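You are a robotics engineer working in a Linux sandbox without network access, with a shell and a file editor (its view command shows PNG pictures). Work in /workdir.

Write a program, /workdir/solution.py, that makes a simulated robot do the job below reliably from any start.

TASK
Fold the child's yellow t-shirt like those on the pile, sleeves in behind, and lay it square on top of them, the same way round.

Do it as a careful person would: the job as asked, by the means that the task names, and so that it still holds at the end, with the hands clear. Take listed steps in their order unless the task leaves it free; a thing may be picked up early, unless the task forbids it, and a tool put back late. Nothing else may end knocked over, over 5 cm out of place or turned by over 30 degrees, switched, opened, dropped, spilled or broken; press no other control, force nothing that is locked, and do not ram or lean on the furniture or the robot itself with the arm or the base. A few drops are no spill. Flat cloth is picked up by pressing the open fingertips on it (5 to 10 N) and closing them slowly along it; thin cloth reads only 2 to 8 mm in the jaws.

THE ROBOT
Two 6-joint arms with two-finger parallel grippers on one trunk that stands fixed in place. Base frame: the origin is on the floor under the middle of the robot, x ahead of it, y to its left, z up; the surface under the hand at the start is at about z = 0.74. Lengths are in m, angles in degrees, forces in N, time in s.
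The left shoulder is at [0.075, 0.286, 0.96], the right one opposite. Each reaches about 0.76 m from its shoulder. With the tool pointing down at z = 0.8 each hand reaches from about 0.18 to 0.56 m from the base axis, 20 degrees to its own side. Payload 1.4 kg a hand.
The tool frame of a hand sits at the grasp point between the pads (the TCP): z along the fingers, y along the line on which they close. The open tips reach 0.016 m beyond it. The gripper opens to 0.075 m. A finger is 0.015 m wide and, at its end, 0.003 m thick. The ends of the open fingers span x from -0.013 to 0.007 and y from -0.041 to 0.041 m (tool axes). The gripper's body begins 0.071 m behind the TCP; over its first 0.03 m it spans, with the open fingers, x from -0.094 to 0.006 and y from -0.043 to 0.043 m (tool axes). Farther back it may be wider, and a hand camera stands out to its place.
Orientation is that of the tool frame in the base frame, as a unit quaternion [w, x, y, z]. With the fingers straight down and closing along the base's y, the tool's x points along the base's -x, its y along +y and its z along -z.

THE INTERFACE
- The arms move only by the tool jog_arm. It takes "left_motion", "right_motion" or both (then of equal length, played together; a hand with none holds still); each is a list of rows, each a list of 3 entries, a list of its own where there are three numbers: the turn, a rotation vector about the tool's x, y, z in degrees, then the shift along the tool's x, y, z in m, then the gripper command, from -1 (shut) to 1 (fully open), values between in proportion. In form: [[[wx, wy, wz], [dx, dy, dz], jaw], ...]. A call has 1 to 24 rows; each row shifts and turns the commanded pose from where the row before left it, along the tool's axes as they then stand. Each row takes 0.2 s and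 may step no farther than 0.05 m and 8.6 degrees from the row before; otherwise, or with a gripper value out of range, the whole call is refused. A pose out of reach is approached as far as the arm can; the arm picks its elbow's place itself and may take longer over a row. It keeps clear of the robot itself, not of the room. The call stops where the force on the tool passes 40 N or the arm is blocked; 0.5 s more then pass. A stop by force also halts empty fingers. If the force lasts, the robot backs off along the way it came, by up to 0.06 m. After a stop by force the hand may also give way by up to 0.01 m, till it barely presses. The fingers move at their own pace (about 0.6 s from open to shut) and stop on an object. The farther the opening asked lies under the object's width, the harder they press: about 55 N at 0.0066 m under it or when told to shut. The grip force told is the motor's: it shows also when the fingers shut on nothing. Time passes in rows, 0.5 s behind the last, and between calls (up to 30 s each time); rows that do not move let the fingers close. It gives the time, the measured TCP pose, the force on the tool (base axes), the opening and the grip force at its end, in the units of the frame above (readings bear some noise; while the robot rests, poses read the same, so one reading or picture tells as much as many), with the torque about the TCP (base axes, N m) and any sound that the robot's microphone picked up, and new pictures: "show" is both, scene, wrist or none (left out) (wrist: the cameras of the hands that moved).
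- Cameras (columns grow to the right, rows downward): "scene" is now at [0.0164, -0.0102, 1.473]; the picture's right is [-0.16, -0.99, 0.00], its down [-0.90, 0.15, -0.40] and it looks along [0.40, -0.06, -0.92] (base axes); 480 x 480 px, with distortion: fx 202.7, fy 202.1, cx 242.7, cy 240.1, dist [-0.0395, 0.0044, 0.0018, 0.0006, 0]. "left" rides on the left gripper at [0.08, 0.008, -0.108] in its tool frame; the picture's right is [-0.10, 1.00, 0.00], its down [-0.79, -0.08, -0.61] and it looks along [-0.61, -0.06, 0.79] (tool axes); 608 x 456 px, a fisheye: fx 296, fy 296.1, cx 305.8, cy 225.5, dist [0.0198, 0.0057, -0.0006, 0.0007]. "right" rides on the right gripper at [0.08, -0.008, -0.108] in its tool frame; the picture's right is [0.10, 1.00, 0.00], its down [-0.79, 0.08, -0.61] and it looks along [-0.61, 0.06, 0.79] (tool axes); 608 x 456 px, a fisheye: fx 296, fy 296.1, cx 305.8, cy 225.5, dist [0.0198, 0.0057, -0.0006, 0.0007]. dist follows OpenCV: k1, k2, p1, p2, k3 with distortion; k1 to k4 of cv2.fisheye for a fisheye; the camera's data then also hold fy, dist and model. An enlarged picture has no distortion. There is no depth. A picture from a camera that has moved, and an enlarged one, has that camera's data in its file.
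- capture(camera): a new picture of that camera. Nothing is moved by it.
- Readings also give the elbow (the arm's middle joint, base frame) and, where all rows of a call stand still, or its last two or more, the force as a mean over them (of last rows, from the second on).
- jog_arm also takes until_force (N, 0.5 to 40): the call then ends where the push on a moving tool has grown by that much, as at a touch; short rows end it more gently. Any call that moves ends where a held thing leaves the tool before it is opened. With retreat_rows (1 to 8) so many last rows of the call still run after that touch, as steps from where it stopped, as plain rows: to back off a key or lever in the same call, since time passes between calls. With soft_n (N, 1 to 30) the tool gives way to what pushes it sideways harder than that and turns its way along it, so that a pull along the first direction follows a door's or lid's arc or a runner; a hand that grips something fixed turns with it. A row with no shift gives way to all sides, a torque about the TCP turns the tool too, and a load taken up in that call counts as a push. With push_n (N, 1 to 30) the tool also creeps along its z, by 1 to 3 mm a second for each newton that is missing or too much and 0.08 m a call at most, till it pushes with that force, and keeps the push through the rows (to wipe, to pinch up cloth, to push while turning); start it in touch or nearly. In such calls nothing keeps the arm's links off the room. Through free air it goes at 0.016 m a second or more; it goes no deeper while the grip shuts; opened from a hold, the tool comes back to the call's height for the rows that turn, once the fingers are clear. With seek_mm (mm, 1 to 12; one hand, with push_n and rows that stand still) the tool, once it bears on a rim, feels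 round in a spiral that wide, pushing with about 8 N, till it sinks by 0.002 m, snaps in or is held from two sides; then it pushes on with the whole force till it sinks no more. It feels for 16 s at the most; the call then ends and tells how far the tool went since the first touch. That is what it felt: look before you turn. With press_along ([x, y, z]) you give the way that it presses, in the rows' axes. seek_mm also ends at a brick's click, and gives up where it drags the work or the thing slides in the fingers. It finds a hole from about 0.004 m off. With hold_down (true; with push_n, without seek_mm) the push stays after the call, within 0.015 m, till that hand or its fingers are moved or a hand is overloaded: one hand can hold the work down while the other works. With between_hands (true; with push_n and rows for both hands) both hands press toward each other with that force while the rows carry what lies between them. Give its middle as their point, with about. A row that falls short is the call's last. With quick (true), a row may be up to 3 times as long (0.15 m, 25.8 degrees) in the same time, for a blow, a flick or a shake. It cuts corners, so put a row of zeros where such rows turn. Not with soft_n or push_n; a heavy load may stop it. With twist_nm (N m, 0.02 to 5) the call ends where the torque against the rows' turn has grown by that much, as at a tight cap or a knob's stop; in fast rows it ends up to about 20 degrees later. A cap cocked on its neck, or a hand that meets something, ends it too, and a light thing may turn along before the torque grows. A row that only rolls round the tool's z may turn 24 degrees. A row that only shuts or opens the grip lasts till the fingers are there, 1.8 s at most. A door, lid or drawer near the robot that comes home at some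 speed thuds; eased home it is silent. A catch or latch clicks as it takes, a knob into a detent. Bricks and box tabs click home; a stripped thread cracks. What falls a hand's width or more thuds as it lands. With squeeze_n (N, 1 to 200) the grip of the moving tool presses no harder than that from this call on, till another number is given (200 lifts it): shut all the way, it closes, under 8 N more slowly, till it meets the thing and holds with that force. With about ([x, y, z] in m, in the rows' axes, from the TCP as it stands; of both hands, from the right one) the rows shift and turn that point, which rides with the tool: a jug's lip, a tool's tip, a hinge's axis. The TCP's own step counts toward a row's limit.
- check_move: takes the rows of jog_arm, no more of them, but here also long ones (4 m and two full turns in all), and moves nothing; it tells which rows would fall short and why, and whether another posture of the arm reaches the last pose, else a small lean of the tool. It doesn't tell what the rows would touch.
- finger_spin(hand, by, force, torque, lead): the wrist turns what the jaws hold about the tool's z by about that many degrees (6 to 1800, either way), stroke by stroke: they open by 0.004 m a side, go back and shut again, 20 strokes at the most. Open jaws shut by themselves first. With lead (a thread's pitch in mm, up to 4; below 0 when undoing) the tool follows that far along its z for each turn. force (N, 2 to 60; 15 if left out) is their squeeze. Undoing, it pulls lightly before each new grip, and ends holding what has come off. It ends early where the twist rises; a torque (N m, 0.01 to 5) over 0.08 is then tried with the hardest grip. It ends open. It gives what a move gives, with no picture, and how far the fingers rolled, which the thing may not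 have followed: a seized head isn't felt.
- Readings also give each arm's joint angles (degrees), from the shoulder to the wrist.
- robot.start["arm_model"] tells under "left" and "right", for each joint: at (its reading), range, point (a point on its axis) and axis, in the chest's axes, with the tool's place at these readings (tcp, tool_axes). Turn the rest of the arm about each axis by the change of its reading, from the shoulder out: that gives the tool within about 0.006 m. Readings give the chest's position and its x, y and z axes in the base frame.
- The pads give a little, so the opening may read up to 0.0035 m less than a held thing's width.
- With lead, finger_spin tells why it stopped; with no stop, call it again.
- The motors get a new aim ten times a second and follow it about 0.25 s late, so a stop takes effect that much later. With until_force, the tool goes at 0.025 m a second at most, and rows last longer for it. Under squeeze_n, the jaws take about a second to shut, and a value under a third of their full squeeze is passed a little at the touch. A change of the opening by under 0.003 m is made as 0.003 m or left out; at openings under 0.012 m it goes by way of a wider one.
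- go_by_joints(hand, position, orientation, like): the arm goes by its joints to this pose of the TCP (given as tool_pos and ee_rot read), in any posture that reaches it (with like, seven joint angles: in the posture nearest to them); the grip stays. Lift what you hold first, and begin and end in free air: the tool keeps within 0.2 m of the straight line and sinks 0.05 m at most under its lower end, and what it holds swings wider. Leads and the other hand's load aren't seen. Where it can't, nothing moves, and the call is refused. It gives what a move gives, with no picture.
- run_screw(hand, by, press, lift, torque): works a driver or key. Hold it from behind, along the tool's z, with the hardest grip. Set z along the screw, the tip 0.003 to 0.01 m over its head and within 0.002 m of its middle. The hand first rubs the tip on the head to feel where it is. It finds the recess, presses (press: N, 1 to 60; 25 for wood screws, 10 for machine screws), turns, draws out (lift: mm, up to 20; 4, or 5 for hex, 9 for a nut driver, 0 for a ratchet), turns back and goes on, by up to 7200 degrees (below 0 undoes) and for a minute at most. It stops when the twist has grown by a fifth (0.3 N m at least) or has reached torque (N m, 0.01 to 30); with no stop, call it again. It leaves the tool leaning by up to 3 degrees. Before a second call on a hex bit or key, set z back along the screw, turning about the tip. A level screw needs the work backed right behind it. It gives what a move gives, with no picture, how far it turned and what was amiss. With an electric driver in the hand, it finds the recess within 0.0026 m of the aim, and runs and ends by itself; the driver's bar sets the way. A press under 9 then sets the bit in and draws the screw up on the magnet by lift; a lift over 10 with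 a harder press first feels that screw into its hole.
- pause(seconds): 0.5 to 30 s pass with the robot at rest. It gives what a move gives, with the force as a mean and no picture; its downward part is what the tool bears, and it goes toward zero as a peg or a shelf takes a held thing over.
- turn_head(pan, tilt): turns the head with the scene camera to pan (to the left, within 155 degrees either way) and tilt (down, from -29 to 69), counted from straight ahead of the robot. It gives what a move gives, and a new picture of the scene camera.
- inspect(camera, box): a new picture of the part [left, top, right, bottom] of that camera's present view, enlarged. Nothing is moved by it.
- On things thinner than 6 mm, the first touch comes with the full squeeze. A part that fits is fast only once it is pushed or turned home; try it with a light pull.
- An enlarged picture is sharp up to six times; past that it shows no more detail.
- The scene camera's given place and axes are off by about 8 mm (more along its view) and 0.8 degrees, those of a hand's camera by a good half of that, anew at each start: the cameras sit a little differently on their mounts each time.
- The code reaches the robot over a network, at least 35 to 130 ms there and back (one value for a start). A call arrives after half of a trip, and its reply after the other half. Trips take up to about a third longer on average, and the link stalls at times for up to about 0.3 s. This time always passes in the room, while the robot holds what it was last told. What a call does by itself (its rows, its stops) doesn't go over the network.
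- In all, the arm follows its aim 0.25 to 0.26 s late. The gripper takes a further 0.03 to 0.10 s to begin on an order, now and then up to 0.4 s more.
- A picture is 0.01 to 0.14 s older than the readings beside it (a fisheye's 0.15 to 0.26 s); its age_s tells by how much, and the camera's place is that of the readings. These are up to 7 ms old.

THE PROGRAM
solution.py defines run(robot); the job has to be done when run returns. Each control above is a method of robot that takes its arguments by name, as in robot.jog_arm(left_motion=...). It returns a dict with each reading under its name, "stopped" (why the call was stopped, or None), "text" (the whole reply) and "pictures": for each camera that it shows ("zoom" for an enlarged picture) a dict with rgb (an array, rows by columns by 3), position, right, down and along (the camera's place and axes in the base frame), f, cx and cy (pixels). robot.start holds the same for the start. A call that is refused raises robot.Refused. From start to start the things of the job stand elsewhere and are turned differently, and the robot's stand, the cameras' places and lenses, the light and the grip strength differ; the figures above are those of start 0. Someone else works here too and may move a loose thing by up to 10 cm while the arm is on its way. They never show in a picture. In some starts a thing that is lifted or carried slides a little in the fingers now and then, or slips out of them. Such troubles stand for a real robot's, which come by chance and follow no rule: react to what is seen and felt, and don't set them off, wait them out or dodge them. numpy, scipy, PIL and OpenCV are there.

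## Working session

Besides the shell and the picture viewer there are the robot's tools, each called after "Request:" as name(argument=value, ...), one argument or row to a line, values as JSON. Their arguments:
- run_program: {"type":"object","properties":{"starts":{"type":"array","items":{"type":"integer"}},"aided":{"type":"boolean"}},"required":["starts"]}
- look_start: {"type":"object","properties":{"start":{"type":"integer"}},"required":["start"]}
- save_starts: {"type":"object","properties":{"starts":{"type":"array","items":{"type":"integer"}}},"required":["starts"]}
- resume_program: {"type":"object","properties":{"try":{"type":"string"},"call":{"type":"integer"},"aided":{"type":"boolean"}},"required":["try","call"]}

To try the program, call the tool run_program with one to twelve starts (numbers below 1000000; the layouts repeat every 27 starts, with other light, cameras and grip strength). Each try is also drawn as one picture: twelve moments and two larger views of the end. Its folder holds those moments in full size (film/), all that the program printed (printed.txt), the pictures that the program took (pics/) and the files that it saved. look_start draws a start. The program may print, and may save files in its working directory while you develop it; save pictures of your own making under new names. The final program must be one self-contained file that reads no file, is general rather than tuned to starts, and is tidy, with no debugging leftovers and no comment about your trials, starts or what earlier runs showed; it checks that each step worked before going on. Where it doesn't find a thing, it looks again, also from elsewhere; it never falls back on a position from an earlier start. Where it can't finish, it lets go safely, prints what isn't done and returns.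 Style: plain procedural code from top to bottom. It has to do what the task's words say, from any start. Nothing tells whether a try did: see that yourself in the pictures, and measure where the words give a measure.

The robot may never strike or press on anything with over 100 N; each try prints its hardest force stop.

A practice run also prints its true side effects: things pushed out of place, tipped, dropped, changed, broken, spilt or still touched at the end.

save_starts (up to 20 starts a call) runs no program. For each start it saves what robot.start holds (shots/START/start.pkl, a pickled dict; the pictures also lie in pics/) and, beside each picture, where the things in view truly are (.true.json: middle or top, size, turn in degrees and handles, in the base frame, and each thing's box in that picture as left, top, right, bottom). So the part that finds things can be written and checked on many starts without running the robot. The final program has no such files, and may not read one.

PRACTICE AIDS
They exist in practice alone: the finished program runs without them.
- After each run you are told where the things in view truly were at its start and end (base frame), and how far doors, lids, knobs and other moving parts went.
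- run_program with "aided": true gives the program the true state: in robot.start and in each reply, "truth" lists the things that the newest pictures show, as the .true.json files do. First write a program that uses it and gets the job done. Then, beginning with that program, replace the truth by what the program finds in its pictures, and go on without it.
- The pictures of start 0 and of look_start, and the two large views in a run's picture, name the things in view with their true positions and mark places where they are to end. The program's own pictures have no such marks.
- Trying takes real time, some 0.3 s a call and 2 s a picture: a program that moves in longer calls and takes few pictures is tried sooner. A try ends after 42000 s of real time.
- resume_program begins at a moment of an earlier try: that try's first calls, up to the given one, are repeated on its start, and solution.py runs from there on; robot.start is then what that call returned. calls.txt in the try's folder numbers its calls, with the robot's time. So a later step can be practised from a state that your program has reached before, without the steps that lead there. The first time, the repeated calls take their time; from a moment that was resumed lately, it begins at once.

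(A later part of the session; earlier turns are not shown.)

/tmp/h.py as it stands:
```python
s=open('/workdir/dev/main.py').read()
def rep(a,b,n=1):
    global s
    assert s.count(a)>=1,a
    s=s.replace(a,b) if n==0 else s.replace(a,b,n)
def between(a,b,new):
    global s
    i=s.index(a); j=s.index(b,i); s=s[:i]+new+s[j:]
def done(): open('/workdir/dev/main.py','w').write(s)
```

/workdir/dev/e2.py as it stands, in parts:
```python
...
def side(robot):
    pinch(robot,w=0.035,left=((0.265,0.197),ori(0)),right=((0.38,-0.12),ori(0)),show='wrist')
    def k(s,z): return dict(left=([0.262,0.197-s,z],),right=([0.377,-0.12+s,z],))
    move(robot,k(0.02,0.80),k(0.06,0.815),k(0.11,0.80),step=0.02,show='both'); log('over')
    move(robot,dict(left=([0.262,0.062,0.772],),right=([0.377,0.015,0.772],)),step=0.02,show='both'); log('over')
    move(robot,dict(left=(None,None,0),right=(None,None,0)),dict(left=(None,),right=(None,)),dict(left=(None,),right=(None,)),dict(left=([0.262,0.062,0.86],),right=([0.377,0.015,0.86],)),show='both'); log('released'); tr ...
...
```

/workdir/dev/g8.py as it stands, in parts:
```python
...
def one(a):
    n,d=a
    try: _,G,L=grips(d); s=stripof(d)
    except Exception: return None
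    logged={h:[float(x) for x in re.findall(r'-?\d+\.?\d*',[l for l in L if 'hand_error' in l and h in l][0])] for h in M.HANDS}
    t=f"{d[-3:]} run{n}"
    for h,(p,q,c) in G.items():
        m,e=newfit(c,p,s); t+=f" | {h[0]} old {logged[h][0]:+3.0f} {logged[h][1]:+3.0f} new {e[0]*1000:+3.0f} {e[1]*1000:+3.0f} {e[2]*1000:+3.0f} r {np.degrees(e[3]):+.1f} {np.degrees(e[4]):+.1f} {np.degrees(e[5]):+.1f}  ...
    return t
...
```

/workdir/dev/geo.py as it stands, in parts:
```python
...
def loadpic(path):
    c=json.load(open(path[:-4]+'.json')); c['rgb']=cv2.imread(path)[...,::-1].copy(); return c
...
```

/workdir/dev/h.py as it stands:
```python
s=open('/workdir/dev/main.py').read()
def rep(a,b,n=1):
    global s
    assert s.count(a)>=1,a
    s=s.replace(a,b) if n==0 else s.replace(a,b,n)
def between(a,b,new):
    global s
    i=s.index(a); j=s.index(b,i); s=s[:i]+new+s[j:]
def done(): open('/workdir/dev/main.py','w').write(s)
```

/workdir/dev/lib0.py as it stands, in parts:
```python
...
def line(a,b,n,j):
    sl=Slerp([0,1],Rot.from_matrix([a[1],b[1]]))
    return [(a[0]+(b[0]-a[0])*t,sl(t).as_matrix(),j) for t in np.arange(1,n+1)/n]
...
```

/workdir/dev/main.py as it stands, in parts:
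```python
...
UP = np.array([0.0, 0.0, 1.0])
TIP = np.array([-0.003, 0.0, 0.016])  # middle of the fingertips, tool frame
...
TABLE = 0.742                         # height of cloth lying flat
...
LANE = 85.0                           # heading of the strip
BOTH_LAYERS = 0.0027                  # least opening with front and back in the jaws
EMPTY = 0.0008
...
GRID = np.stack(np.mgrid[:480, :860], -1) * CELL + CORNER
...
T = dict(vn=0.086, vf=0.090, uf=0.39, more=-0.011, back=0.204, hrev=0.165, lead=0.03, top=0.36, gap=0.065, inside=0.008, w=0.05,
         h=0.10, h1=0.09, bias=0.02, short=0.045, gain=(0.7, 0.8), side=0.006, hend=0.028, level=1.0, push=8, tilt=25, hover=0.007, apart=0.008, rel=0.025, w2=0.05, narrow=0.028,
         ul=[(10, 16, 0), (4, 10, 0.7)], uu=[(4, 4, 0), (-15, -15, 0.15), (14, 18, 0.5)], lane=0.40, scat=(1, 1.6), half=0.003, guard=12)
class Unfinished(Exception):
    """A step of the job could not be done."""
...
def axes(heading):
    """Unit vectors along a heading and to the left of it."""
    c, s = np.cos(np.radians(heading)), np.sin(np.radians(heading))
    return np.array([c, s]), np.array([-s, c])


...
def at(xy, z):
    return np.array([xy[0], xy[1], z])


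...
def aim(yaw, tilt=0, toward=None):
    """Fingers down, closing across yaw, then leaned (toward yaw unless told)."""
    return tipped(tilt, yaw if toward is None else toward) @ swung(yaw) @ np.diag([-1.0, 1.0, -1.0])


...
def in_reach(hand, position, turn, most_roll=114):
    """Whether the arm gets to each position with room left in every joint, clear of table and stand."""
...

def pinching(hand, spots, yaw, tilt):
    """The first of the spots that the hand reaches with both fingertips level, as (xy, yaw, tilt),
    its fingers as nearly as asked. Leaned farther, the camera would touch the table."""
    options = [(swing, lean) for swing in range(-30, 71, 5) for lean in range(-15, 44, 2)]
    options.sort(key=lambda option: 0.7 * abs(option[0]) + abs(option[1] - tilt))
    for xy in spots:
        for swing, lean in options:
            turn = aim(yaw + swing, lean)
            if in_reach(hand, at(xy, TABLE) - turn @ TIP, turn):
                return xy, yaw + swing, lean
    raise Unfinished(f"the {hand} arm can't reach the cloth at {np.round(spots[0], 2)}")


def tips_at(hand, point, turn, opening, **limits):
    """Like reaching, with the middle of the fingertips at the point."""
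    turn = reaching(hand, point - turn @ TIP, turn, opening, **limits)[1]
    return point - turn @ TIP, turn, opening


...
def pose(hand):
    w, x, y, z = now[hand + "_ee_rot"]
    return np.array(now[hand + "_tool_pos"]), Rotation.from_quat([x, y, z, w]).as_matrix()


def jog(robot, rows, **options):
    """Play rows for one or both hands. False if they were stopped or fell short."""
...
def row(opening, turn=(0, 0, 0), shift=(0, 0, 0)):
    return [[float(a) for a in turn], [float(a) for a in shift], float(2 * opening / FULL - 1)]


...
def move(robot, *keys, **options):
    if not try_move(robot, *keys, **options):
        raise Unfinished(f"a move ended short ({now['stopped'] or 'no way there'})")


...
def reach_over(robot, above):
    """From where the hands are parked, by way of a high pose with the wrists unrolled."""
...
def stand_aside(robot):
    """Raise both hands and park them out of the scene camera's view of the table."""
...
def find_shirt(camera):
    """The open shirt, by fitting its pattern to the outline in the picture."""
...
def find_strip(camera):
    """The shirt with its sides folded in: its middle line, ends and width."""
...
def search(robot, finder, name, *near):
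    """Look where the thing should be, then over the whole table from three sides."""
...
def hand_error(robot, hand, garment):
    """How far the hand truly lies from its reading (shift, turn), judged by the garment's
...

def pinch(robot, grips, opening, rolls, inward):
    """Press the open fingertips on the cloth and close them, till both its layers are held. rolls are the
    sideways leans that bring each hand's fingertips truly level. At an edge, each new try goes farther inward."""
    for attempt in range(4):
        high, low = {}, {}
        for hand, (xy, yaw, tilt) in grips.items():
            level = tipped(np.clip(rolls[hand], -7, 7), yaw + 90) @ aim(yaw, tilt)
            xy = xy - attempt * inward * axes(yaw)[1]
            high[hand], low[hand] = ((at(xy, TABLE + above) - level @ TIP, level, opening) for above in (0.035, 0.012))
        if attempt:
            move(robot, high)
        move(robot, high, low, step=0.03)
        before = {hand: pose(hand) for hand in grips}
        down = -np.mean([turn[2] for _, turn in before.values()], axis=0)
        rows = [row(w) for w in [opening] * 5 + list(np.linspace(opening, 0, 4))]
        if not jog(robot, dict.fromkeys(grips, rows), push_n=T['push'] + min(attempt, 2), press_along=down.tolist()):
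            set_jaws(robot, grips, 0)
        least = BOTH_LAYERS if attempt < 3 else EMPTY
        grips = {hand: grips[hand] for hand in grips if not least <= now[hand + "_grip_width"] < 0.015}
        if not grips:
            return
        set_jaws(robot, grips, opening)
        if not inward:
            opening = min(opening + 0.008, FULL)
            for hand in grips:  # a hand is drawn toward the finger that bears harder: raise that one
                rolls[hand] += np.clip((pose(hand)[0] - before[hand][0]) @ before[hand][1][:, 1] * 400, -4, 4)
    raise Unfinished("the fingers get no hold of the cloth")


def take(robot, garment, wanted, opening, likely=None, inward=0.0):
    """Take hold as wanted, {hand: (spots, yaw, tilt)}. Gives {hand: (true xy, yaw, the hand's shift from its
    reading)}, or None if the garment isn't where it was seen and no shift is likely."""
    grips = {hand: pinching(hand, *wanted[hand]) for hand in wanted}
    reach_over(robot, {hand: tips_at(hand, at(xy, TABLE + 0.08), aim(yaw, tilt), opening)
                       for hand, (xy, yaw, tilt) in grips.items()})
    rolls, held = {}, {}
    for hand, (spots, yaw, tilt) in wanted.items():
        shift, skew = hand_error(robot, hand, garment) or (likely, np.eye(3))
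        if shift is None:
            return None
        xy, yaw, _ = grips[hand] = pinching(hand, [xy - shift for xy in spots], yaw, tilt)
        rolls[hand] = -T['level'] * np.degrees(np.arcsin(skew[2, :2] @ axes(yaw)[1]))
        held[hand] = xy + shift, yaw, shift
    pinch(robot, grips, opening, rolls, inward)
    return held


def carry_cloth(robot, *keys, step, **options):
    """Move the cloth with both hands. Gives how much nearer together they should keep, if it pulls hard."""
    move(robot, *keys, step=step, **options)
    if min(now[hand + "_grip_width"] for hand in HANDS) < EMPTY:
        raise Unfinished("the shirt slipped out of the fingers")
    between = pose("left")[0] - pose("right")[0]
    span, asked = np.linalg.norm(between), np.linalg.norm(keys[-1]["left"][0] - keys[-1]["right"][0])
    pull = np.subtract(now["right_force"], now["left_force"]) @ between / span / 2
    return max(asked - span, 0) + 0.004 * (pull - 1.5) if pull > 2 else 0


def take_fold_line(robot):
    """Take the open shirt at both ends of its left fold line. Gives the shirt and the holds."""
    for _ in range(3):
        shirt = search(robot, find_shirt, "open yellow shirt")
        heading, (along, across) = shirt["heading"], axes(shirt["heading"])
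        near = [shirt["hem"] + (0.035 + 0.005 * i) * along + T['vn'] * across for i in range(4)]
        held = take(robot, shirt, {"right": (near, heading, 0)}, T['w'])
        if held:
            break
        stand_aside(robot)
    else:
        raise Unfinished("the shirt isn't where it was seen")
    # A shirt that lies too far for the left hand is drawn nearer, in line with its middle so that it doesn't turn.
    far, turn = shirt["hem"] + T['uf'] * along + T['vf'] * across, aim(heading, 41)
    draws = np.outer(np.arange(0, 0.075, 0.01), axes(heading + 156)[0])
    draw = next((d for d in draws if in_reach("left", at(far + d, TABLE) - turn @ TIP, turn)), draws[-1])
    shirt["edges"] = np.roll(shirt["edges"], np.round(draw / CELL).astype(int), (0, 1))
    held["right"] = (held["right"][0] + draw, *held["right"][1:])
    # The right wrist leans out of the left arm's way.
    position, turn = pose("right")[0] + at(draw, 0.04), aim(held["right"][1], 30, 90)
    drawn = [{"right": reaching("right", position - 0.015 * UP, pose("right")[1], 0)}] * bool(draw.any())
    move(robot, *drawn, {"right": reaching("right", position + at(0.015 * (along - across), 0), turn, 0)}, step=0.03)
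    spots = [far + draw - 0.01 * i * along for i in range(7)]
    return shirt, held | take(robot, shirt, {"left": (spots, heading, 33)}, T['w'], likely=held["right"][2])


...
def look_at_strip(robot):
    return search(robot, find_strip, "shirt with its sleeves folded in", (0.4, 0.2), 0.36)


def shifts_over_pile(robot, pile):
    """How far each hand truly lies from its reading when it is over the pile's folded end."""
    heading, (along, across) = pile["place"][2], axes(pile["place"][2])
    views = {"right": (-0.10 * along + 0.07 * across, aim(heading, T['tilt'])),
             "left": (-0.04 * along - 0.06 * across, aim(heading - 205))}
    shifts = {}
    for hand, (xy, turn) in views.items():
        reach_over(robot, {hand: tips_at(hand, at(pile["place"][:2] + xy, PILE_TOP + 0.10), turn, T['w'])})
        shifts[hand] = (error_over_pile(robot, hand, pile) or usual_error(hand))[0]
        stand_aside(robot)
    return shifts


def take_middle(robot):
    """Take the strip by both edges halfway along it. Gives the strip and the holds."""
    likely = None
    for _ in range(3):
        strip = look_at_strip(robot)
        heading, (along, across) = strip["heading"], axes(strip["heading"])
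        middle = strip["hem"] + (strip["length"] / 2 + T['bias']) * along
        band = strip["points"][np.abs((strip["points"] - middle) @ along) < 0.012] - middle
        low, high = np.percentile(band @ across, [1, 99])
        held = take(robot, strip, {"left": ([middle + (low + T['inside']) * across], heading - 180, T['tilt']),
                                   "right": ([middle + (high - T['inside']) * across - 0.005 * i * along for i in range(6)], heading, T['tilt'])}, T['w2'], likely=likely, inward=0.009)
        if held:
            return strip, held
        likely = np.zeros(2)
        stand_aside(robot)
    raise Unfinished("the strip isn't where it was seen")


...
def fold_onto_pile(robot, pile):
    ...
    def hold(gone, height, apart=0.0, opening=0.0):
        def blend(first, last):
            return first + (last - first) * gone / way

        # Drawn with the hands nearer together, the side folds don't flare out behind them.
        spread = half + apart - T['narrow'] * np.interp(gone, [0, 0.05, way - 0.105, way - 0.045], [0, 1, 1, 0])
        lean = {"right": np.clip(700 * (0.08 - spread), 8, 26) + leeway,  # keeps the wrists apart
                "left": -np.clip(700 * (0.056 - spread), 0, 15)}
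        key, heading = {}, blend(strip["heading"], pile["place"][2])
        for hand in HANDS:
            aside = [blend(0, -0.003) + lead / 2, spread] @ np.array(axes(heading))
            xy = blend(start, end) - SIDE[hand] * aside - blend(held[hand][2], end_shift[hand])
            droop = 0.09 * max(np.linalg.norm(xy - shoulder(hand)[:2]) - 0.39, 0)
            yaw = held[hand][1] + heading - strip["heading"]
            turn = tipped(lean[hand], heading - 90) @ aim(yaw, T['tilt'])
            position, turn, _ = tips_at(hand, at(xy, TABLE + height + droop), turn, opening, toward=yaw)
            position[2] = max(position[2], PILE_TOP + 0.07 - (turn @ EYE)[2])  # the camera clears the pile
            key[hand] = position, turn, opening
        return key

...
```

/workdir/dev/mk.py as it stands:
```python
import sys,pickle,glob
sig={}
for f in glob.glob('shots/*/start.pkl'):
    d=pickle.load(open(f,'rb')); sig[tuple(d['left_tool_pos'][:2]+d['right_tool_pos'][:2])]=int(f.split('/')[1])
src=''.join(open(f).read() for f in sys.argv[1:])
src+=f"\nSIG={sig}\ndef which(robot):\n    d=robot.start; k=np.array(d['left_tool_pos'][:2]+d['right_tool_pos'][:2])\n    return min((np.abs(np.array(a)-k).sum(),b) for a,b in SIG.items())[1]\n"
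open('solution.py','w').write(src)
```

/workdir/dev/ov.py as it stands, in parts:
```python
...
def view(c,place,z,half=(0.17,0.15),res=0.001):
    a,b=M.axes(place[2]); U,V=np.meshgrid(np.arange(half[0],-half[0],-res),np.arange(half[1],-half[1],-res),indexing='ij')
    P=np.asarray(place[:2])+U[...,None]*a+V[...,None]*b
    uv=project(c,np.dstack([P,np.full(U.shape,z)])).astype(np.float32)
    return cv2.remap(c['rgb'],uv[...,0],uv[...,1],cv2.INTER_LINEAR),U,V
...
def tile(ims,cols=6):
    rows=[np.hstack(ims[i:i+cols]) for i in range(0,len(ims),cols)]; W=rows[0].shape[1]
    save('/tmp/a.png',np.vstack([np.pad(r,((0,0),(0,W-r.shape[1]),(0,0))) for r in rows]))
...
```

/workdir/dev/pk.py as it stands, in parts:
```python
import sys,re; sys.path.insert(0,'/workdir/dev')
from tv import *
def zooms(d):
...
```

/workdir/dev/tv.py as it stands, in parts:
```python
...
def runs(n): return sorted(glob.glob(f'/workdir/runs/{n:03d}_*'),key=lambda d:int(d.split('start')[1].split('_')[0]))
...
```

View /tmp/a.png

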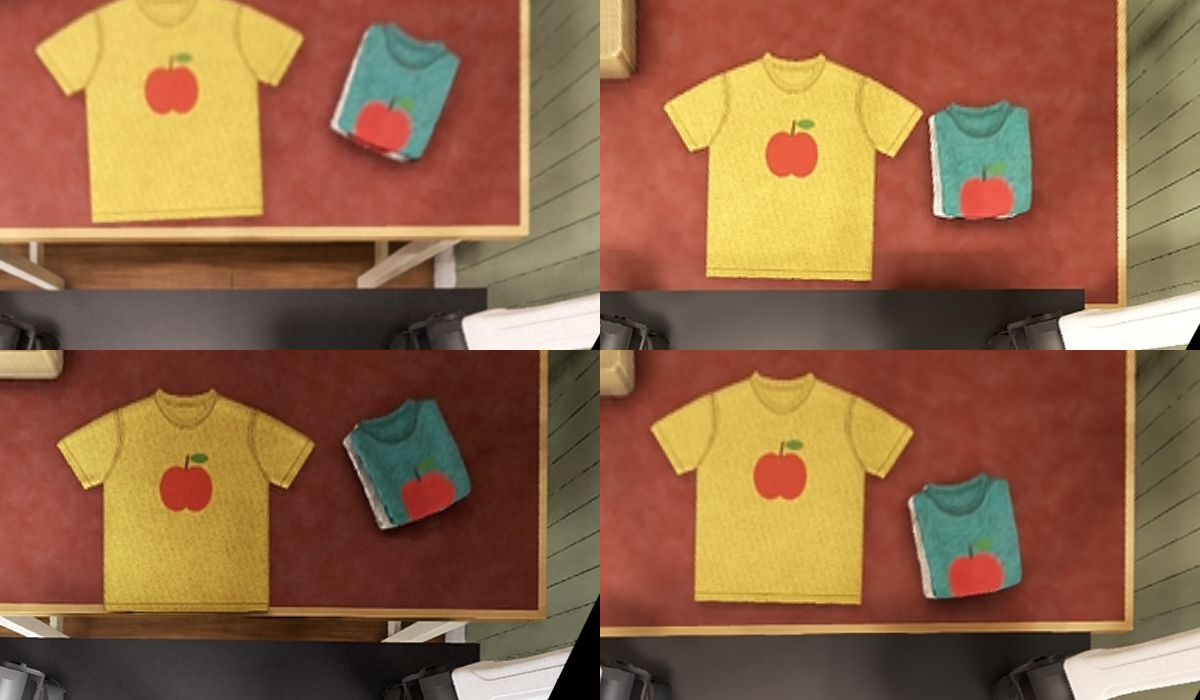

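```bash
cd /workdir; python3 - <<'E'
exec(open('/workdir/dev/h.py').read())
between('def pinching(','def tips_at(','''def pinching(hand, xy, yaw, tilt):
    """How the hand reaches a spot with both fingertips level, as (xy, yaw, tilt), its fingers as
    nearly as asked; None if it can't. Leaned farther, the camera would touch the table."""
    options = [(swing, lean) for swing in range(-30, 71, 5) for lean in range(-15, 44, 2)]
    for swing, lean in sorted(options, key=lambda option: 0.7 * abs(option[0]) + abs(option[1] - tilt)):
        turn = aim(yaw + swing, lean)
        if in_reach(hand, at(xy, TABLE) - turn @ TIP, turn):
            return xy, yaw + swing, lean
    return None


def within_reach(wanted, shifts, retreat):
    """Grips for the hands, {hand: (xy, yaw, tilt)}, all moved by the retreat as often as needed."""
    for steps in range(7):
        grips = {hand: pinching(hand, xy - shifts[hand] + steps * retreat, yaw, tilt)
                 for hand, (xy, yaw, tilt) in wanted.items()}
        if all(grips.values()):
            return grips
    raise Unfinished("the cloth lies out of reach")


''')
between('def take(robot','def carry_cloth','''def take(robot, garment, wanted, retreat, likely=None, inward=0.0):
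    """Take hold as wanted, {hand: (xy, yaw, tilt)}. Gives {hand: (true xy, yaw, the hand's shift from its
    reading)}, or None if the garment isn't where it was seen and no shift is likely."""
    grips = within_reach(wanted, dict.fromkeys(wanted, 0), retreat)
    reach_over(robot, {hand: tips_at(hand, at(xy, TABLE + 0.08), aim(yaw, tilt), PINCH)
                       for hand, (xy, yaw, tilt) in grips.items()})
    shifts, skews = {}, {}
    for hand in wanted:
        shifts[hand], skews[hand] = hand_error(robot, hand, garment) or (likely, np.eye(3))
        if shifts[hand] is None:
            return None
    grips = within_reach(wanted, shifts, retreat)
    rolls = {hand: -np.degrees(np.arcsin(skews[hand][2, :2] @ axes(yaw)[1])) for hand, (_, yaw, _) in grips.items()}
    pinch(robot, grips, rolls, inward)
    return {hand: (xy + shifts[hand], yaw, shifts[hand]) for hand, (xy, yaw, _) in grips.items()}


''')
rep('def pinch(robot, grips, opening, rolls, inward):','def pinch(robot, grips, rolls, inward):')
rep('''each new try goes farther inward."""
''','''each new try goes farther inward."""
    opening = PINCH
''')
rep('''BOTH_LAYERS = 0.0027 ''','''PINCH = 0.05                          # opening from which cloth is pinched up
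BOTH_LAYERS = 0.0027 ''')
between('def take_fold_line(','''    # A shirt that lies too far for''','''def wipe_right(robot, shirt, length):
    """Slide the open shirt to the right, the fingertips pressed on its right side."""
    along, across = axes(shirt["heading"])
    wanted = {"right": (shirt["hem"] + T['wu'] * along + T['wv'] * across, shirt["heading"], 0)}
    xy, yaw, tilt = within_reach(wanted, {"right": 0}, -0.01 * along)["right"]
    turn = aim(yaw, tilt)
    high, low = ({"right": (at(xy, TABLE + above) - turn @ TIP, turn, T['wo'])} for above in (0.08, 0.012))
    reach_over(robot, high)
    move(robot, low, step=0.03)
    turn = pose("right")[1]
    rows = [row(T['wo'])] * 5 + [row(T['wo'], shift=turn.T @ at(axes(shirt["heading"] + T['wd'])[0] * length / 8, 0))] * 8
    jog(robot, {"right": rows}, push_n=T['wp'], press_along=(-turn[2]).tolist())
    move(robot, {"right": (pose("right")[0] + 0.06 * UP, pose("right")[1], T['wo'])})
    stand_aside(robot)


def take_fold_line(robot):
    """Take the open shirt at both ends of its left fold line. Gives the shirt and the holds."""
    wiped = False
    for _ in range(4):
        shirt = search(robot, find_shirt, "open yellow shirt")
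        heading, (along, across) = shirt["heading"], axes(shirt["heading"])
        near = shirt["hem"] + 0.035 * along + T['vn'] * across
        # The fingers must close square to the fold line, or the hem won't fold straight.
        beyond = next((d for d in np.arange(0, 0.1, 0.01) if any(
            in_reach("right", at(near + [0, 0.03 - d], TABLE) - aim(heading, tilt) @ TIP, aim(heading, tilt))
            for tilt in range(-15, 44, 2))), 0.1)
        if beyond > 0.035 and not wiped:
            wipe_right(robot, shirt, beyond + T['wl'])
            wiped = True
            continue
        held = take(robot, shirt, {"right": (near, heading, 0)}, 0.005 * along)
        if held:
            break
        stand_aside(robot)
    else:
        raise Unfinished("the shirt isn't where it was seen")
''')
rep('''    spots = [far + draw - 0.01 * i * along for i in range(7)]
    return shirt, held | take(robot, shirt, {"left": (spots, heading, 33)}, T['w'], likely=held["right"][2])
''','''    return shirt, held | take(robot, shirt, {"left": (far + draw, heading, 33)}, -0.01 * along, likely=held["right"][2])
''')
rep("PILE_TOP + 0.10), turn, T['w'])","PILE_TOP + 0.10), turn, PINCH)")
between('''        held = take(robot, strip, {"left"''','''        if held:
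            return strip''','''        wanted = {"left": (middle - T['stag'] * along + (low + T['inside']) * across, heading - 180, T['tilt']),
                  "right": (middle + T['stag'] * along + (high - T['inside']) * across, heading, T['tilt'])}
        held = take(robot, strip, wanted, -0.005 * along, likely=likely, inward=0.009)
''')
rep("aside = [blend(0, -0.003) + lead / 2, spread]","aside = [blend(T['stag'], -0.003) + lead / 2, spread]")
rep("h1=0.09, bias=0.02,","h1=0.09, bias=0.028, stag=0.011, wu=0.12, wv=-0.125, wo=0.02, wd=-90, wp=6, wl=0.01,")
rep('''        strip = look_at_strip(robot)
        if not (0.12''','''        strip = look_at_strip(robot)
        if T.get('stop') == 2: return
        if not (0.12''')
done()
E
cat > dev/var.py <<'E'

T['stop']=2
VAR={23:dict(wu=0.04), 428:dict(wu=0.12), 19:dict(wu=0.19), 424:dict(wu=0.08,wd=-80), 14:dict(wu=0.12,wo=0.06,wv=-0.11), 419:dict(wu=0.16,wd=-80,wp=4)}
E
cat dev/dry2.py | head -60; python3 dev/mk.py dev/main.py dev/var.py dev/wrap.py; python3 dev/dry2.py 23 -e -v | tail -5
```

```text
# dry run of dev/main.py with ideal perception; optional probe output
import sys,pickle,json,os,traceback,numpy as np
sys.path.insert(0,'/workdir/dev')
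from scipy.spatial.transform import Rotation as Rot
from geo import truthof,trueframe
from ik import ik
import main as M
np.set_printoptions(precision=3,suppress=True,linewidth=170)
def homeof(n):
    for k in range(n%27,330,27):
        if os.path.exists(f'/workdir/shots/{k}'):
            t=truthof(k).get('folded teal t-shirt')
            if t: return np.array(t['centre'][:2]),t['yaw']+90
    return {0:(np.array([0.41,-0.52]),10),26:(np.array([0.55,-0.45]),0)}.get(n,(np.array([0.45,-0.55]),0))
CALLS=[]; RNG=np.random.default_rng(len(sys.argv))
class Fake:
    class Refused(Exception): pass
    def __init__(s,n):
        s.start=pickle.load(open(f'/workdir/shots/{n}/start.pkl','rb')); s.r=dict(s.start,text=''); s.n=0; s.num=n; s.bad=[]
    def jog_arm(s,**k):
        r=dict(s.r); s.n+=1; rows=[]
        f=sys._getframe(1); names=[]
        while f: names.append(f.f_code.co_name); f=f.f_back
        tag='/'.join([a for a in names if a not in('jog','try_move','move','carry_cloth','<module>','run','dry')][:2])
        n=len(k.get('left_motion') or k['right_motion']); assert 1<=n<=24
        for i in range(n):
            for h in ['left','right']:
                if h+'_motion' not in k: continue
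                q=r[h+'_ee_rot']; R=Rot.from_quat([q[1],q[2],q[3],q[0]]); p=np.array(r[h+'_tool_pos'])
                w,d,j=k[h+'_motion'][i]
                assert np.linalg.norm(w)<8.6 and np.linalg.norm(d)<0.05 and -1<=j<=1,(w,d,j)
                p=p+R.apply(d); R=R*Rot.from_rotvec(w,degrees=True)
                a,dd=ik(h,p,R.as_matrix())
                if dd>0.5155 or abs(a[3])>88 or abs(a[5])>118 or a[2]>175 or not 2<a[4]<178: s.bad.append(f'{s.n} {tag} {h} {p.round(3)} {a.round(0)} {dd:.3f}')
                q=R.as_quat(); r[h+'_ee_rot']=[q[3],*q[:3]]; r[h+'_tool_pos']=p.tolist(); r[h+'_grip_width']=max(0.0035,(j+1)*0.0375)
            if i%4==3 or i==n-1: rows.append([np.round(r[h+x],4).tolist() for h in('left','right') for x in('_tool_pos','_ee_rot')])
        CALLS.append((s.num,tag,rows))
        r['time_s']+=n*0.2+0.6; s.r=r; return r
    def turn_head(s,**k): return s.r
    def pause(s,**k): return s.r
M.trailing=lambda *a:RNG.uniform(-0.03,0.04)
push=M.push_pile
def dry(n,verbose=False):
    f=Fake(n); c,u,v=trueframe(truthof(n)['yellow t-shirt']); mid,hd=homeof(n); P={'place':np.r_[mid,hd],'length':0.229,'width':0.189}; ops=[]
    hem=np.array([max(M.T['lane'],c[0]+0.075)-0.012,0.005]); a,b=M.axes(M.LANE); d=M.GRID-hem
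    pts=hem+np.stack(np.mgrid[0:0.43:0.004,-0.07:0.071:0.005],-1).reshape(-1,2)@np.array([a,b])
    strip=(d@a>0)&(d@a<0.43)&(abs(d@b)<0.095); table=(M.GRID[...,0]>c[0]-0.03)&(M.GRID[...,1]>mid[1]-0.2); st=[]
    M.look=lambda *a:None; M.find_table=lambda _:M.distances(table)
    def search(robot,finder,name,*near):
        if finder is M.find_shirt: return {'hem':c,'heading':M.bearing(u),'edges':np.zeros((480,860))}
        if finder is M.find_strip: return {'hem':hem,'heading':M.LANE,'length':0.43,'widths':np.full(9,0.17),'points':pts,'edges':M.distances(strip)}
        if finder is M.find_packet: return {'points':P['place'][:2]+np.array([[-.11,-.09],[.11,.09]])@np.array(M.axes(P['place'][2]))}
        return dict(P,place=P['place'].copy())
    def pp(robot,size,pile,way,face,offset,length,likely):
        push(robot,size,pile,way,face,offset,length,likely); P['place']=np.array(M.slid(P['place'],face,offset,length)); ops.append(f"{way[0][0]}{P['place'].round(2)}"); return "made"
    M.search=search; M.push_pile=pp; M.hand_error=lambda *a:(RNG.uniform(-1,1,2)*0.02*('-e' in sys.argv),Rot.from_rotvec(RNG.uniform(-1,1,3)*0.06*('-e' in sys.argv)).as_matrix())
    try: M.run(f); e=''
    except M.Unfinished as x: e='UNFINISHED '+str(x)
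    print(n,mid.round(2),round(hd),'t',round(f.r['time_s']),'bad',len(f.bad),e,' '.join(ops) if verbose else len(ops))
    seen=set()
Done: the shirt is folded and lies square on the pile.
23 [ 0.37 -0.26] 10 t 228 bad 0  r[ 0.39 -0.33 31.35] r[ 0.35 -0.29 59.26] r[ 0.37 -0.2  86.2 ] r[ 0.39 -0.16 70.  ] r[ 0.32 -0.08 17.91] r[ 0.36 -0.25  5.21]
```

Request:
run_program(
  starts=[23,428,19,424,14,419],
)

```text
start 23: the program ran to its end; ended at 75 s after 36 calls; force stops 0; side effects: none; picture: runs/044_start23/film.png
truly, at the start (base frame, m): yellow t-shirt middle [0.484, 0.096, 0.742], its own corners (two of the hem, then the upper outer ends) [[0.258, 0.27, 0.742], [0.247, -0.062, 0.742], [0.59, -0.16, 0.743], [0.607, 0.344, 0.743]], the middle of its top edge [0.687, 0.089, 0.742], 100% lying open; folded teal t-shirt middle [0.366, -0.262, 0.771], turned -80.0 degrees; folded white t-shirt middle [0.377, -0.25, 0.75], turned -83.0 degrees
truly, at the end (base frame, m): yellow t-shirt middle [0.391, 0.204, 0.749], its own corners (two of the hem, then the upper outer ends) [[0.325, -0.029, 0.742], [0.413, 0.001, 0.741], [0.335, 0.314, 0.741], [0.452, 0.289, 0.745]], the middle of its top edge [0.41, 0.399, 0.742], 44% lying open; folded teal t-shirt middle [0.366, -0.262, 0.771], turned -80.0 degrees

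start 428: the program ran to its end; ended at 101 s after 40 calls; force stops 0; side effects: none; picture: runs/044_start428/film.png
truly, at the start (base frame, m): yellow t-shirt middle [0.484, 0.096, 0.742], its own corners (two of the hem, then the upper outer ends) [[0.258, 0.27, 0.742], [0.247, -0.062, 0.742], [0.59, -0.16, 0.743], [0.607, 0.344, 0.743]], the middle of its top edge [0.687, 0.089, 0.742], 100% lying open; folded teal t-shirt middle [0.366, -0.262, 0.771], turned -80.0 degrees; folded white t-shirt middle [0.377, -0.25, 0.75], turned -83.0 degrees
truly, at the end (base frame, m): yellow t-shirt middle [0.393, 0.227, 0.747], its own corners (two of the hem, then the upper outer ends) [[0.362, 0.001, 0.742], [0.391, 0.004, 0.742], [0.33, 0.34, 0.741], [0.465, 0.33, 0.751]], the middle of its top edge [0.405, 0.422, 0.742], 48% lying open; folded teal t-shirt middle [0.366, -0.262, 0.771], turned -80.0 degrees

start 19: the program ran to its end; ended at 71 s after 32 calls; force stops 0; side effects: none; picture: runs/044_start19/film.png
truly, at the start (base frame, m): yellow t-shirt middle [0.477, 0.081, 0.742], its own corners (two of the hem, then the upper outer ends) [[0.243, 0.244, 0.742], [0.248, -0.088, 0.742], [0.595, -0.169, 0.743], [0.588, 0.335, 0.743]], the middle of its top edge [0.68, 0.084, 0.742], 100% lying open; folded teal t-shirt middle [0.538, -0.354, 0.771], turned -65.0 degrees; folded white t-shirt middle [0.545, -0.348, 0.75], turned -68.0 degrees
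truly, at the end (base frame, m): yellow t-shirt middle [0.389, 0.24, 0.748], its own corners (two of the hem, then the upper outer ends) [[0.361, 0.016, 0.743], [0.374, 0.015, 0.742], [0.337, 0.339, 0.741], [0.453, 0.342, 0.745]], the middle of its top edge [0.42, 0.433, 0.742], 46% lying open

start 424: the program ran to its end; ended at 72 s after 32 calls; force stops 0; side effects: none; picture: runs/044_start424/film.png
truly, at the start (base frame, m): yellow t-shirt middle [0.477, 0.081, 0.742], its own corners (two of the hem, then the upper outer ends) [[0.243, 0.244, 0.742], [0.248, -0.089, 0.742], [0.595, -0.17, 0.743], [0.588, 0.335, 0.743]], the middle of its top edge [0.68, 0.084, 0.742], 100% lying open; folded teal t-shirt middle [0.538, -0.354, 0.771], turned -66.0 degrees
truly, at the end (base frame, m): yellow t-shirt middle [0.386, 0.232, 0.749], its own corners (two of the hem, then the upper outer ends) [[0.341, 0.007, 0.742], [0.387, 0.006, 0.742], [0.329, 0.323, 0.741], [0.452, 0.322, 0.745]], the middle of its top edge [0.412, 0.429, 0.742], 46% lying open

start 14: the program ran to its end; ended at 55 s after 25 calls; force stops 0; side effects: none; picture: runs/044_start14/film.png
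truly, at the start (base frame, m): yellow t-shirt middle [0.443, 0.071, 0.742], its own corners (two of the hem, then the upper outer ends) [[0.217, 0.244, 0.742], [0.207, -0.089, 0.742], [0.55, -0.185, 0.743], [0.564, 0.32, 0.743]], the middle of its top edge [0.646, 0.065, 0.742], 100% lying open; folded teal t-shirt middle [0.434, -0.3, 0.771], turned -87.0 degrees; folded white t-shirt middle [0.445, -0.294, 0.75], turned -90.0 degrees
truly, at the end (base frame, m): yellow t-shirt middle [0.392, 0.239, 0.748], its own corners (two of the hem, then the upper outer ends) [[0.351, 0.006, 0.742], [0.43, 0.015, 0.742], [0.326, 0.345, 0.741], [0.468, 0.337, 0.745]], the middle of its top edge [0.4, 0.435, 0.746], 49% lying open

start 419: the program ran to its end; ended at 75 s after 32 calls; force stops 0; side effects: none; picture: runs/044_start419/film.png
truly, at the start (base frame, m): yellow t-shirt middle [0.443, 0.071, 0.742], its own corners (two of the hem, then the upper outer ends) [[0.217, 0.244, 0.742], [0.207, -0.089, 0.742], [0.55, -0.185, 0.743], [0.565, 0.319, 0.743]], the middle of its top edge [0.646, 0.065, 0.742], 100% lying open; folded teal t-shirt middle [0.434, -0.3, 0.771], turned -87.0 degrees; folded white t-shirt middle [0.445, -0.294, 0.75], turned -90.0 degrees
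truly, at the end (base frame, m): yellow t-shirt middle [0.387, 0.244, 0.748], its own corners (two of the hem, then the upper outer ends) [[0.354, 0.022, 0.745], [0.393, 0.016, 0.742], [0.351, 0.341, 0.741], [0.461, 0.351, 0.749]], the middle of its top edge [0.416, 0.437, 0.742], 47% lying open
```

```bash
cd /workdir; python3 - <<'E'
import sys; sys.path.insert(0,'/workdir/dev')
from ov import *
ims=[];ims2=[]
for d in runs(44):
    z=zooms(d); a=[x for x in z if 'take_fold_line' in x[1]]
    c=loadpic(a[-1][0]); im,_,_=view(c,[0.45,0.0,0],0.745,half=(0.30,0.4),res=0.002); cv2.putText(im,d.split('start')[1]+f' {len(a)}',(3,14),0,0.5,(0,255,255),1)
    s=M.find_shirt(c)
    if s:
        P=M.GRID[np.abs(s['edges'])<0.0011]
        for x,y in P:
            r,k=int((0.75-x)/0.002),int((0.4-y)/0.002)
            if 0<=r<300 and 0<=k<400: im[r,k]=(0,255,255)
        print(d[-4:],s['hem'].round(3),round(s['heading'],1),len(a))
    c=loadpic([x for x in z if 'look_at_strip' in x[1]][-1][0]); im2,_,_=view(c,[0.40,0.22,0],0.745,half=(0.14,0.28),res=0.0014)
    ims.append(np.vstack([im[:300,:400],im2[:200,:400]]))
tile(ims,3)
E
for s in 23 428 19 424 14 419; do echo == $s; grep -A1 "wipe_right" runs/044_start$s/log.txt | grep -A1 "^#.* jog_arm wipe_right" | grep "^     r" | cut -c1-110; grep "hand_error" runs/044_start$s/log.txt | grep '>' | cut -c1-130; done
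```

```text
rt14 [0.206 0.067] -1.8 1
rt19 [0.246 0.027] -0.1 2
rt23 [0.202 0.026] 6.6 2
t419 [0.208 0.013] 3.3 2
t424 [0.23  0.022] 6.3 2
t428 [0.255 0.044] 1.3 2
== 23
     r p=[ 0.269 -0.022  0.775] e=[-2.  3.  5.] rot=[ 0.  1. -0.] F=[-0.4, -0.7, 1.4] w=20.4
     r p=[ 0.261 -0.103  0.754] e=[ -5.   9. -21.] rot=[ 2.  2. -2.] F=[1.3, 2.3, 5.5] w=19.7
     r p=[ 0.268 -0.102  0.806] e=[ 7.  1. -8.] rot=[-1. -3.  1.] F=[-0.4, 0.0, -1.5] w=19.6
   > hand_error ('right', 'ok', (array([ -4., -41.,  13.]), array([-2.8,  3.1, -1.6]), array([0.93, 0.  ])))
   > hand_error ('left', 'ok', (array([17., -4.,  6.]), array([ 0.2,  0.7, -4.8]), array([1., 0.])))
== 428
     r p=[ 0.384 -0.03   0.773] e=[-1.  2.  3.] rot=[ 0.  1. -0.] F=[-1.2, 0.5, 0.7] w=20.4
     r p=[ 0.38  -0.081  0.755] e=[ -3.   9. -18.] rot=[ 2.  1. -1.] F=[0.9, 3.3, 6.5] w=19.6
     r p=[ 0.386 -0.083  0.806] e=[ 6. -2. -9.] rot=[-1. -2.  1.] F=[0.5, -1.2, -0.7] w=19.6
   > hand_error ('right', 'ok', (array([ 24., -41.,  -1.]), array([-4.1,  3.2,  0.2]), array([0.93, 0.  ])))
   > hand_error ('left', 'ok', (array([31., -5.,  5.]), array([ 0.2,  0.1, -3.5]), array([1., 0.])))
== 19
     r p=[ 0.438 -0.051  0.773] e=[-6. -1.  3.] rot=[ 0.  2. -0.] F=[-0.8, -0.6, -0.1] w=19.8
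     r p=[ 0.437 -0.1    0.758] e=[ -0.  11. -14.] rot=[ 1.  0. -2.] F=[2.4, 4.3, 7.4] w=19.8
     r p=[ 0.442 -0.104  0.811] e=[ 5. -4. -8.] rot=[-1. -2.  1.] F=[0.6, 0.3, -0.2] w=19.8
   > hand_error ('right', 'ok', (array([  9., -13.,   8.]), array([-1.3, -0. ,  3.6]), array([0.94, 0.  ])))
   > hand_error ('left', 'ok', (array([ 16., -12.,   5.]), array([-1.3,  1.6, -3. ]), array([1., 0.])))
== 424
     r p=[ 0.318 -0.047  0.772] e=[-2. -1.  2.] rot=[-0.  1.  0.] F=[0.3, -0.4, 1.4] w=20.3
     r p=[ 0.326 -0.096  0.758] e=[ -2.  10. -13.] rot=[ 2.  1. -2.] F=[1.2, 3.4, 6.6] w=20.2
     r p=[ 0.333 -0.098  0.811] e=[ 6. -2. -7.] rot=[-1. -2.  1.] F=[0.1, -0.3, -0.7] w=20.3
   > hand_error ('right', 'ok', (array([ 7., -2., -1.]), array([ 1.2, -0.5,  2.1]), array([0.95, 0.  ])))
   > hand_error ('left', 'ok', (array([16., -7.,  5.]), array([-0.8,  1.8, -3.6]), array([1., 0.])))
== 14
   > hand_error ('right', 'ok', (array([ -0., -14.,   4.]), array([-0.3, -0.9, -2.2]), array([0.98, 0.  ])))
   > hand_error ('left', 'ok', (array([5., 2., 8.]), array([-3. , -0. , -6.2]), array([0.97, 0.  ])))
== 419
     r p=[ 0.368 -0.055  0.771] e=[-0.  0.  1.] rot=[-0.  1. -0.] F=[-0.9, 0.1, 0.0] w=19.7
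     r p=[ 0.376 -0.107  0.759] e=[ -0.   8. -12.] rot=[ 2.  0. -1.] F=[0.9, 2.4, 4.4] w=19.4
     r p=[ 0.382 -0.11   0.812] e=[ 6. -3. -6.] rot=[-1. -2.  1.] F=[0.5, -0.2, -1.7] w=19.7
   > hand_error ('right', 'ok', (array([-1., -7., -2.]), array([ 0.9, -2.3, -0.3]), array([0.97, 0.  ])))
   > hand_error ('left', 'ok', (array([18.,  2., 10.]), array([-1.4,  2.8, -2.7]), array([1., 0.])))
```

View /tmp/a.png

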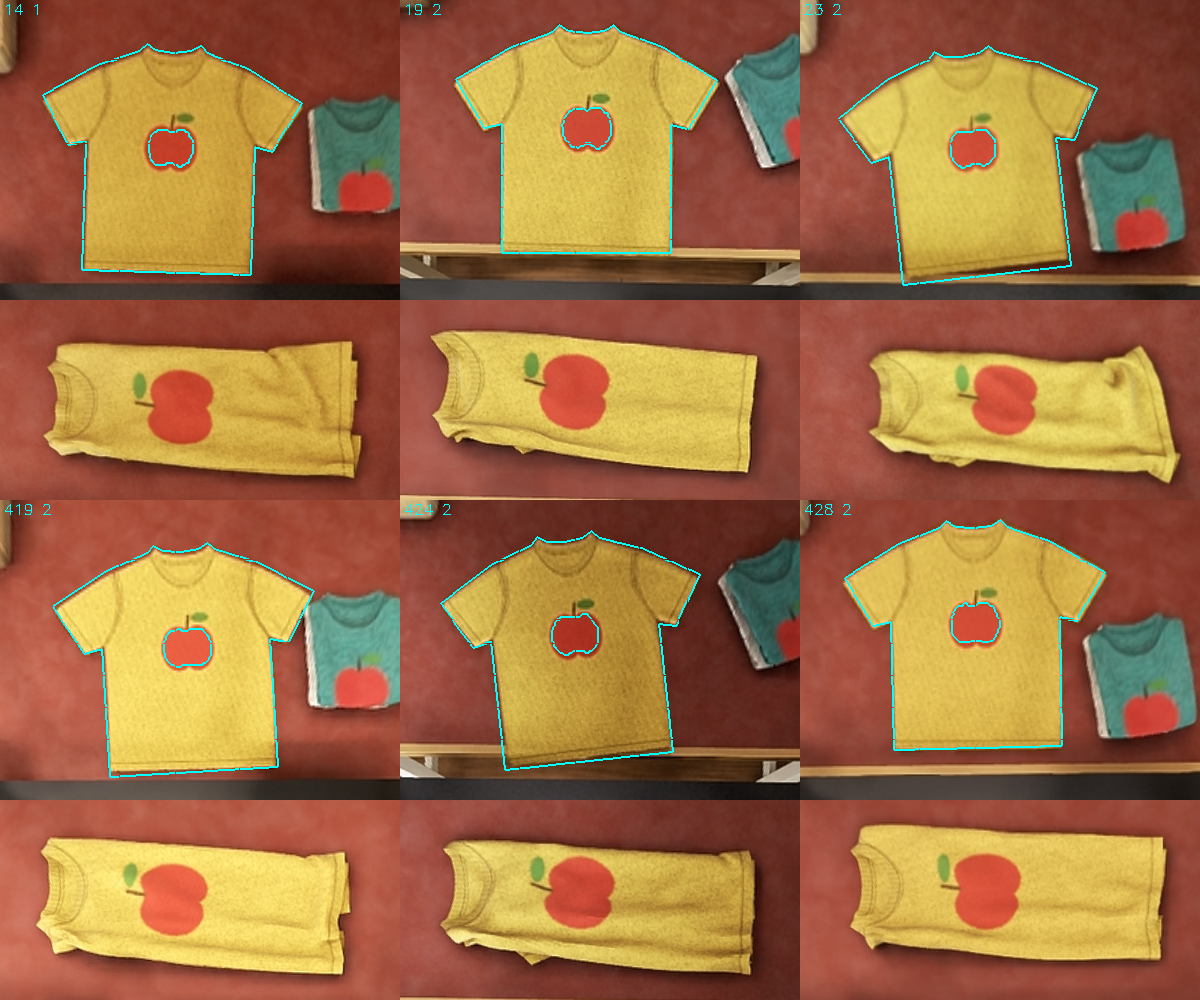

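```bash
cd /workdir; cat > dev/g10.py <<'E'
import sys; sys.path.insert(0,'/workdir/dev')
from ov import *
from scipy.spatial.transform import Rotation
rows=[]
for n in map(int,sys.argv[1:]):
  for d in runs(n):
    z=zooms(d); a=[x for x in z if 'take_fold_line' in x[1]]; b=[x for x in z if 'look_at_strip' in x[1]]
    if not b: continue
    sh=M.find_shirt(loadpic(a[-1][0])); c=loadpic(b[0][0]); s=M.find_strip(c)
    if not s or not sh: continue
    L=open(d+'/log.txt').read().split('\n')
    he=[[float(x) for x in re.findall(r'-?\d+\.?\d*',l)] for l in L if '> hand_error' in l][:2]
    al,ac=M.axes(sh['heading']); near=sh['hem']+0.035*al+0.086*ac
    g=M.pinching('right',near-np.array(he[0][:2])/1000,sh['heading'],0)
    A,B=M.axes(s['heading']); u,v=(s['points']-s['hem'])@A,(s['points']-s['hem'])@B
    side=lambda u0:np.percentile(v[abs(u-u0)<0.008],[0.5,99.5])*1000
    tens=[l.split()[-1] for l in L if '> carry_cloth' in l][:4]
    im,_,_=view(c,np.r_[s['hem']+0.21*A,s['heading']],0.748,half=(0.25,0.12),res=0.0016)
    t=f"{d.split('start')[1]} {g[1]-sh['heading']:+.0f} {g[2]:+.0f}"
    cv2.putText(im,t,(3,14),0,0.45,(0,255,255),1); cv2.putText(im,f"{sh['hem'][0]:.2f} {sh['hem'][1]:+.2f}",(3,308),0,0.45,(0,255,255),1)
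    rows.append((sh['hem'][0],f"run{n} {t:12s} hem {sh['hem'].round(2)} err {he[0][:2]} {he[0][3:6]} far/near @hem {side(0.015).round()} @.12 {side(0.12).round()} @mid {side(0.23).round()} @sh {side(0.37).round()} L {s['length']*1000:.0f} {tens}",im))
rows.sort(key=lambda r:r[0])
for r in rows: print(re.sub(r'\s+',' ',r[1]).replace('.0,',',').replace("'",''))
tile([r[2] for r in rows],10)
E
python3 dev/g10.py 43 44
```

```text
run44 23 -10 -9 hem [0.2 0.03] err [-4, -41.0] [-2.8, 3.1, -1.6] far/near @hem [-58. 80.] @.12 [-77. 74.] @mid [-77. 78.] @sh [-73. 66.] L 419 [0.0343, 0.0132, 0.0061, 0.0094]
run44 14 -10 -9 hem [0.21 0.07] err [-0, -14.0] [-0.3, -0.9, -2.2] far/near @hem [-98. 88.] @.12 [-84. 90.] @mid [-81. 86.] @sh [-81. 71.] L 423 [0, 0, 0, 0]
run44 419 +0 -9 hem [0.21 0.01] err [-1, -7.0] [0.9, -2.3, -0.3] far/near @hem [-87. 82.] @.12 [-81. 84.] @mid [-82. 82.] @sh [-78. 78.] L 418 [0, 0, 0, 0.0049]
run43 430 +0 -9 hem [0.21 0.05] err [-6, 12.0] [0.6, -1.1, 2.1] far/near @hem [-84. 78.] @.12 [-75. 81.] @mid [-80. 78.] @sh [-73. 73.] L 428 [0, 0, 0.006, 0.0091]
run43 419 -10 -9 hem [0.21 0.07] err [8, -8.0] [0.9, -1.7, -2.1] far/near @hem [-90. 87.] @.12 [-82. 84.] @mid [-79. 79.] @sh [-75. 73.] L 428 [0, 0, 0, 0.0054]
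run43 406 +0 -9 hem [0.21 0.04] err [-1, -14.0] [-0.9, 2.1, -2.6] far/near @hem [-56. 73.] @.12 [-81. 80.] @mid [-81. 80.] @sh [-81. 77.] L 426 [0, 0.0161, 0.0078, 0.0124]
run44 424 +0 -9 hem [0.23 0.02] err [7, -2.0] [1.2, -0.5, 2.1] far/near @hem [-90. 79.] @.12 [-79. 85.] @mid [-79. 82.] @sh [-78. 69.] L 428 [0, 0, 0, 0.0086]
run43 424 -30 -1 hem [0.24 0.08] err [-7, -7.0] [1.1, 0.1, 2.3] far/near @hem [-98. 121.] @.12 [-94. 80.] @mid [-89. 84.] @sh [-78. 85.] L 425 [0.0133, 0.0049, 0, 0.0119]
run43 408 +0 -1 hem [ 0.25 -0.02] err [-12, -9.0] [1, -0.5, -0.6] far/near @hem [-79. 77.] @.12 [-81. 82.] @mid [-81. 79.] @sh [-78. 80.] L 423 [0, 0.0138, 0.0025, 0.0139]
run44 19 +0 -5 hem [0.25 0.03] err [9, -13.0] [-1.3, -0, 3.6] far/near @hem [-83. 79.] @.12 [-83. 85.] @mid [-82. 82.] @sh [-79. 76.] L 444 [0, 0, 0, 0]
run43 422 +0 -1 hem [ 0.25 -0.08] err [-35, 1.0] [2.5, -1.2, -1.5] far/near @hem [-96. 83.] @.12 [-79. 85.] @mid [-76. 80.] @sh [-75. 59.] L 411 [0, 0, 0, 0.0042]
run43 420 +0 -1 hem [ 0.25 -0.13] err [-5, -4.0] [-2, 1, 0.7] far/near @hem [-85. 80.] @.12 [-83. 84.] @mid [-81. 83.] @sh [-75. 70.] L 429 [0.0197, 0.0111, 0, 0.011]
run43 421 +0 -1 hem [ 0.25 -0.1 ] err [-8, -12.0] [-0.1, 0.3, 1.5] far/near @hem [-90. 81.] @.12 [-78. 82.] @mid [-79. 80.] @sh [-80. 71.] L 417 [0, 0, 0.007, 0.0123]
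run44 428 -25 -7 hem [0.26 0.04] err [24, -41.0] [-4.1, 3.2, 0.2] far/near @hem [-90. 83.] @.12 [-86. 88.] @mid [-86. 88.] @sh [-86. 84.] L 427 [0.0266, 0.0061, 0.0061, 0.0108]
run43 428 +50 +19 hem [0.27 0.1 ] err [26, -37.0] [-5.6, 4.3, 0.3] far/near @hem [-107. 88.] @.12 [-89. 97.] @mid [-84. 88.] @sh [-91. 81.] L 414 [0, 0.0329, 0.0088, 0.0181]
run43 423 +0 -1 hem [ 0.28 -0.1 ] err [3, -7.0] [0.1, 2.8, 0.2] far/near @hem [-92. 82.] @.12 [-79. 85.] @mid [-82. 83.] @sh [-81. 75.] L 431 [0, 0, 0, 0.0081]
run43 418 +0 -1 hem [ 0.29 -0.01] err [2, 12.0] [4.4, -1.9, -4.9] far/near @hem [-90. 93.] @.12 [-91. 90.] @mid [-87. 84.] @sh [-79. 81.] L 435 [0, 0, 0, 0]
run43 415 +5 +29 hem [0.35 0.1 ] err [12, 0.0] [0.6, 1.7, 2.6] far/near @hem [-87. 90.] @.12 [-87. 84.] @mid [-91. 90.] @sh [-85. 87.] L 443 [0, 0, 0, 0.0082]
```

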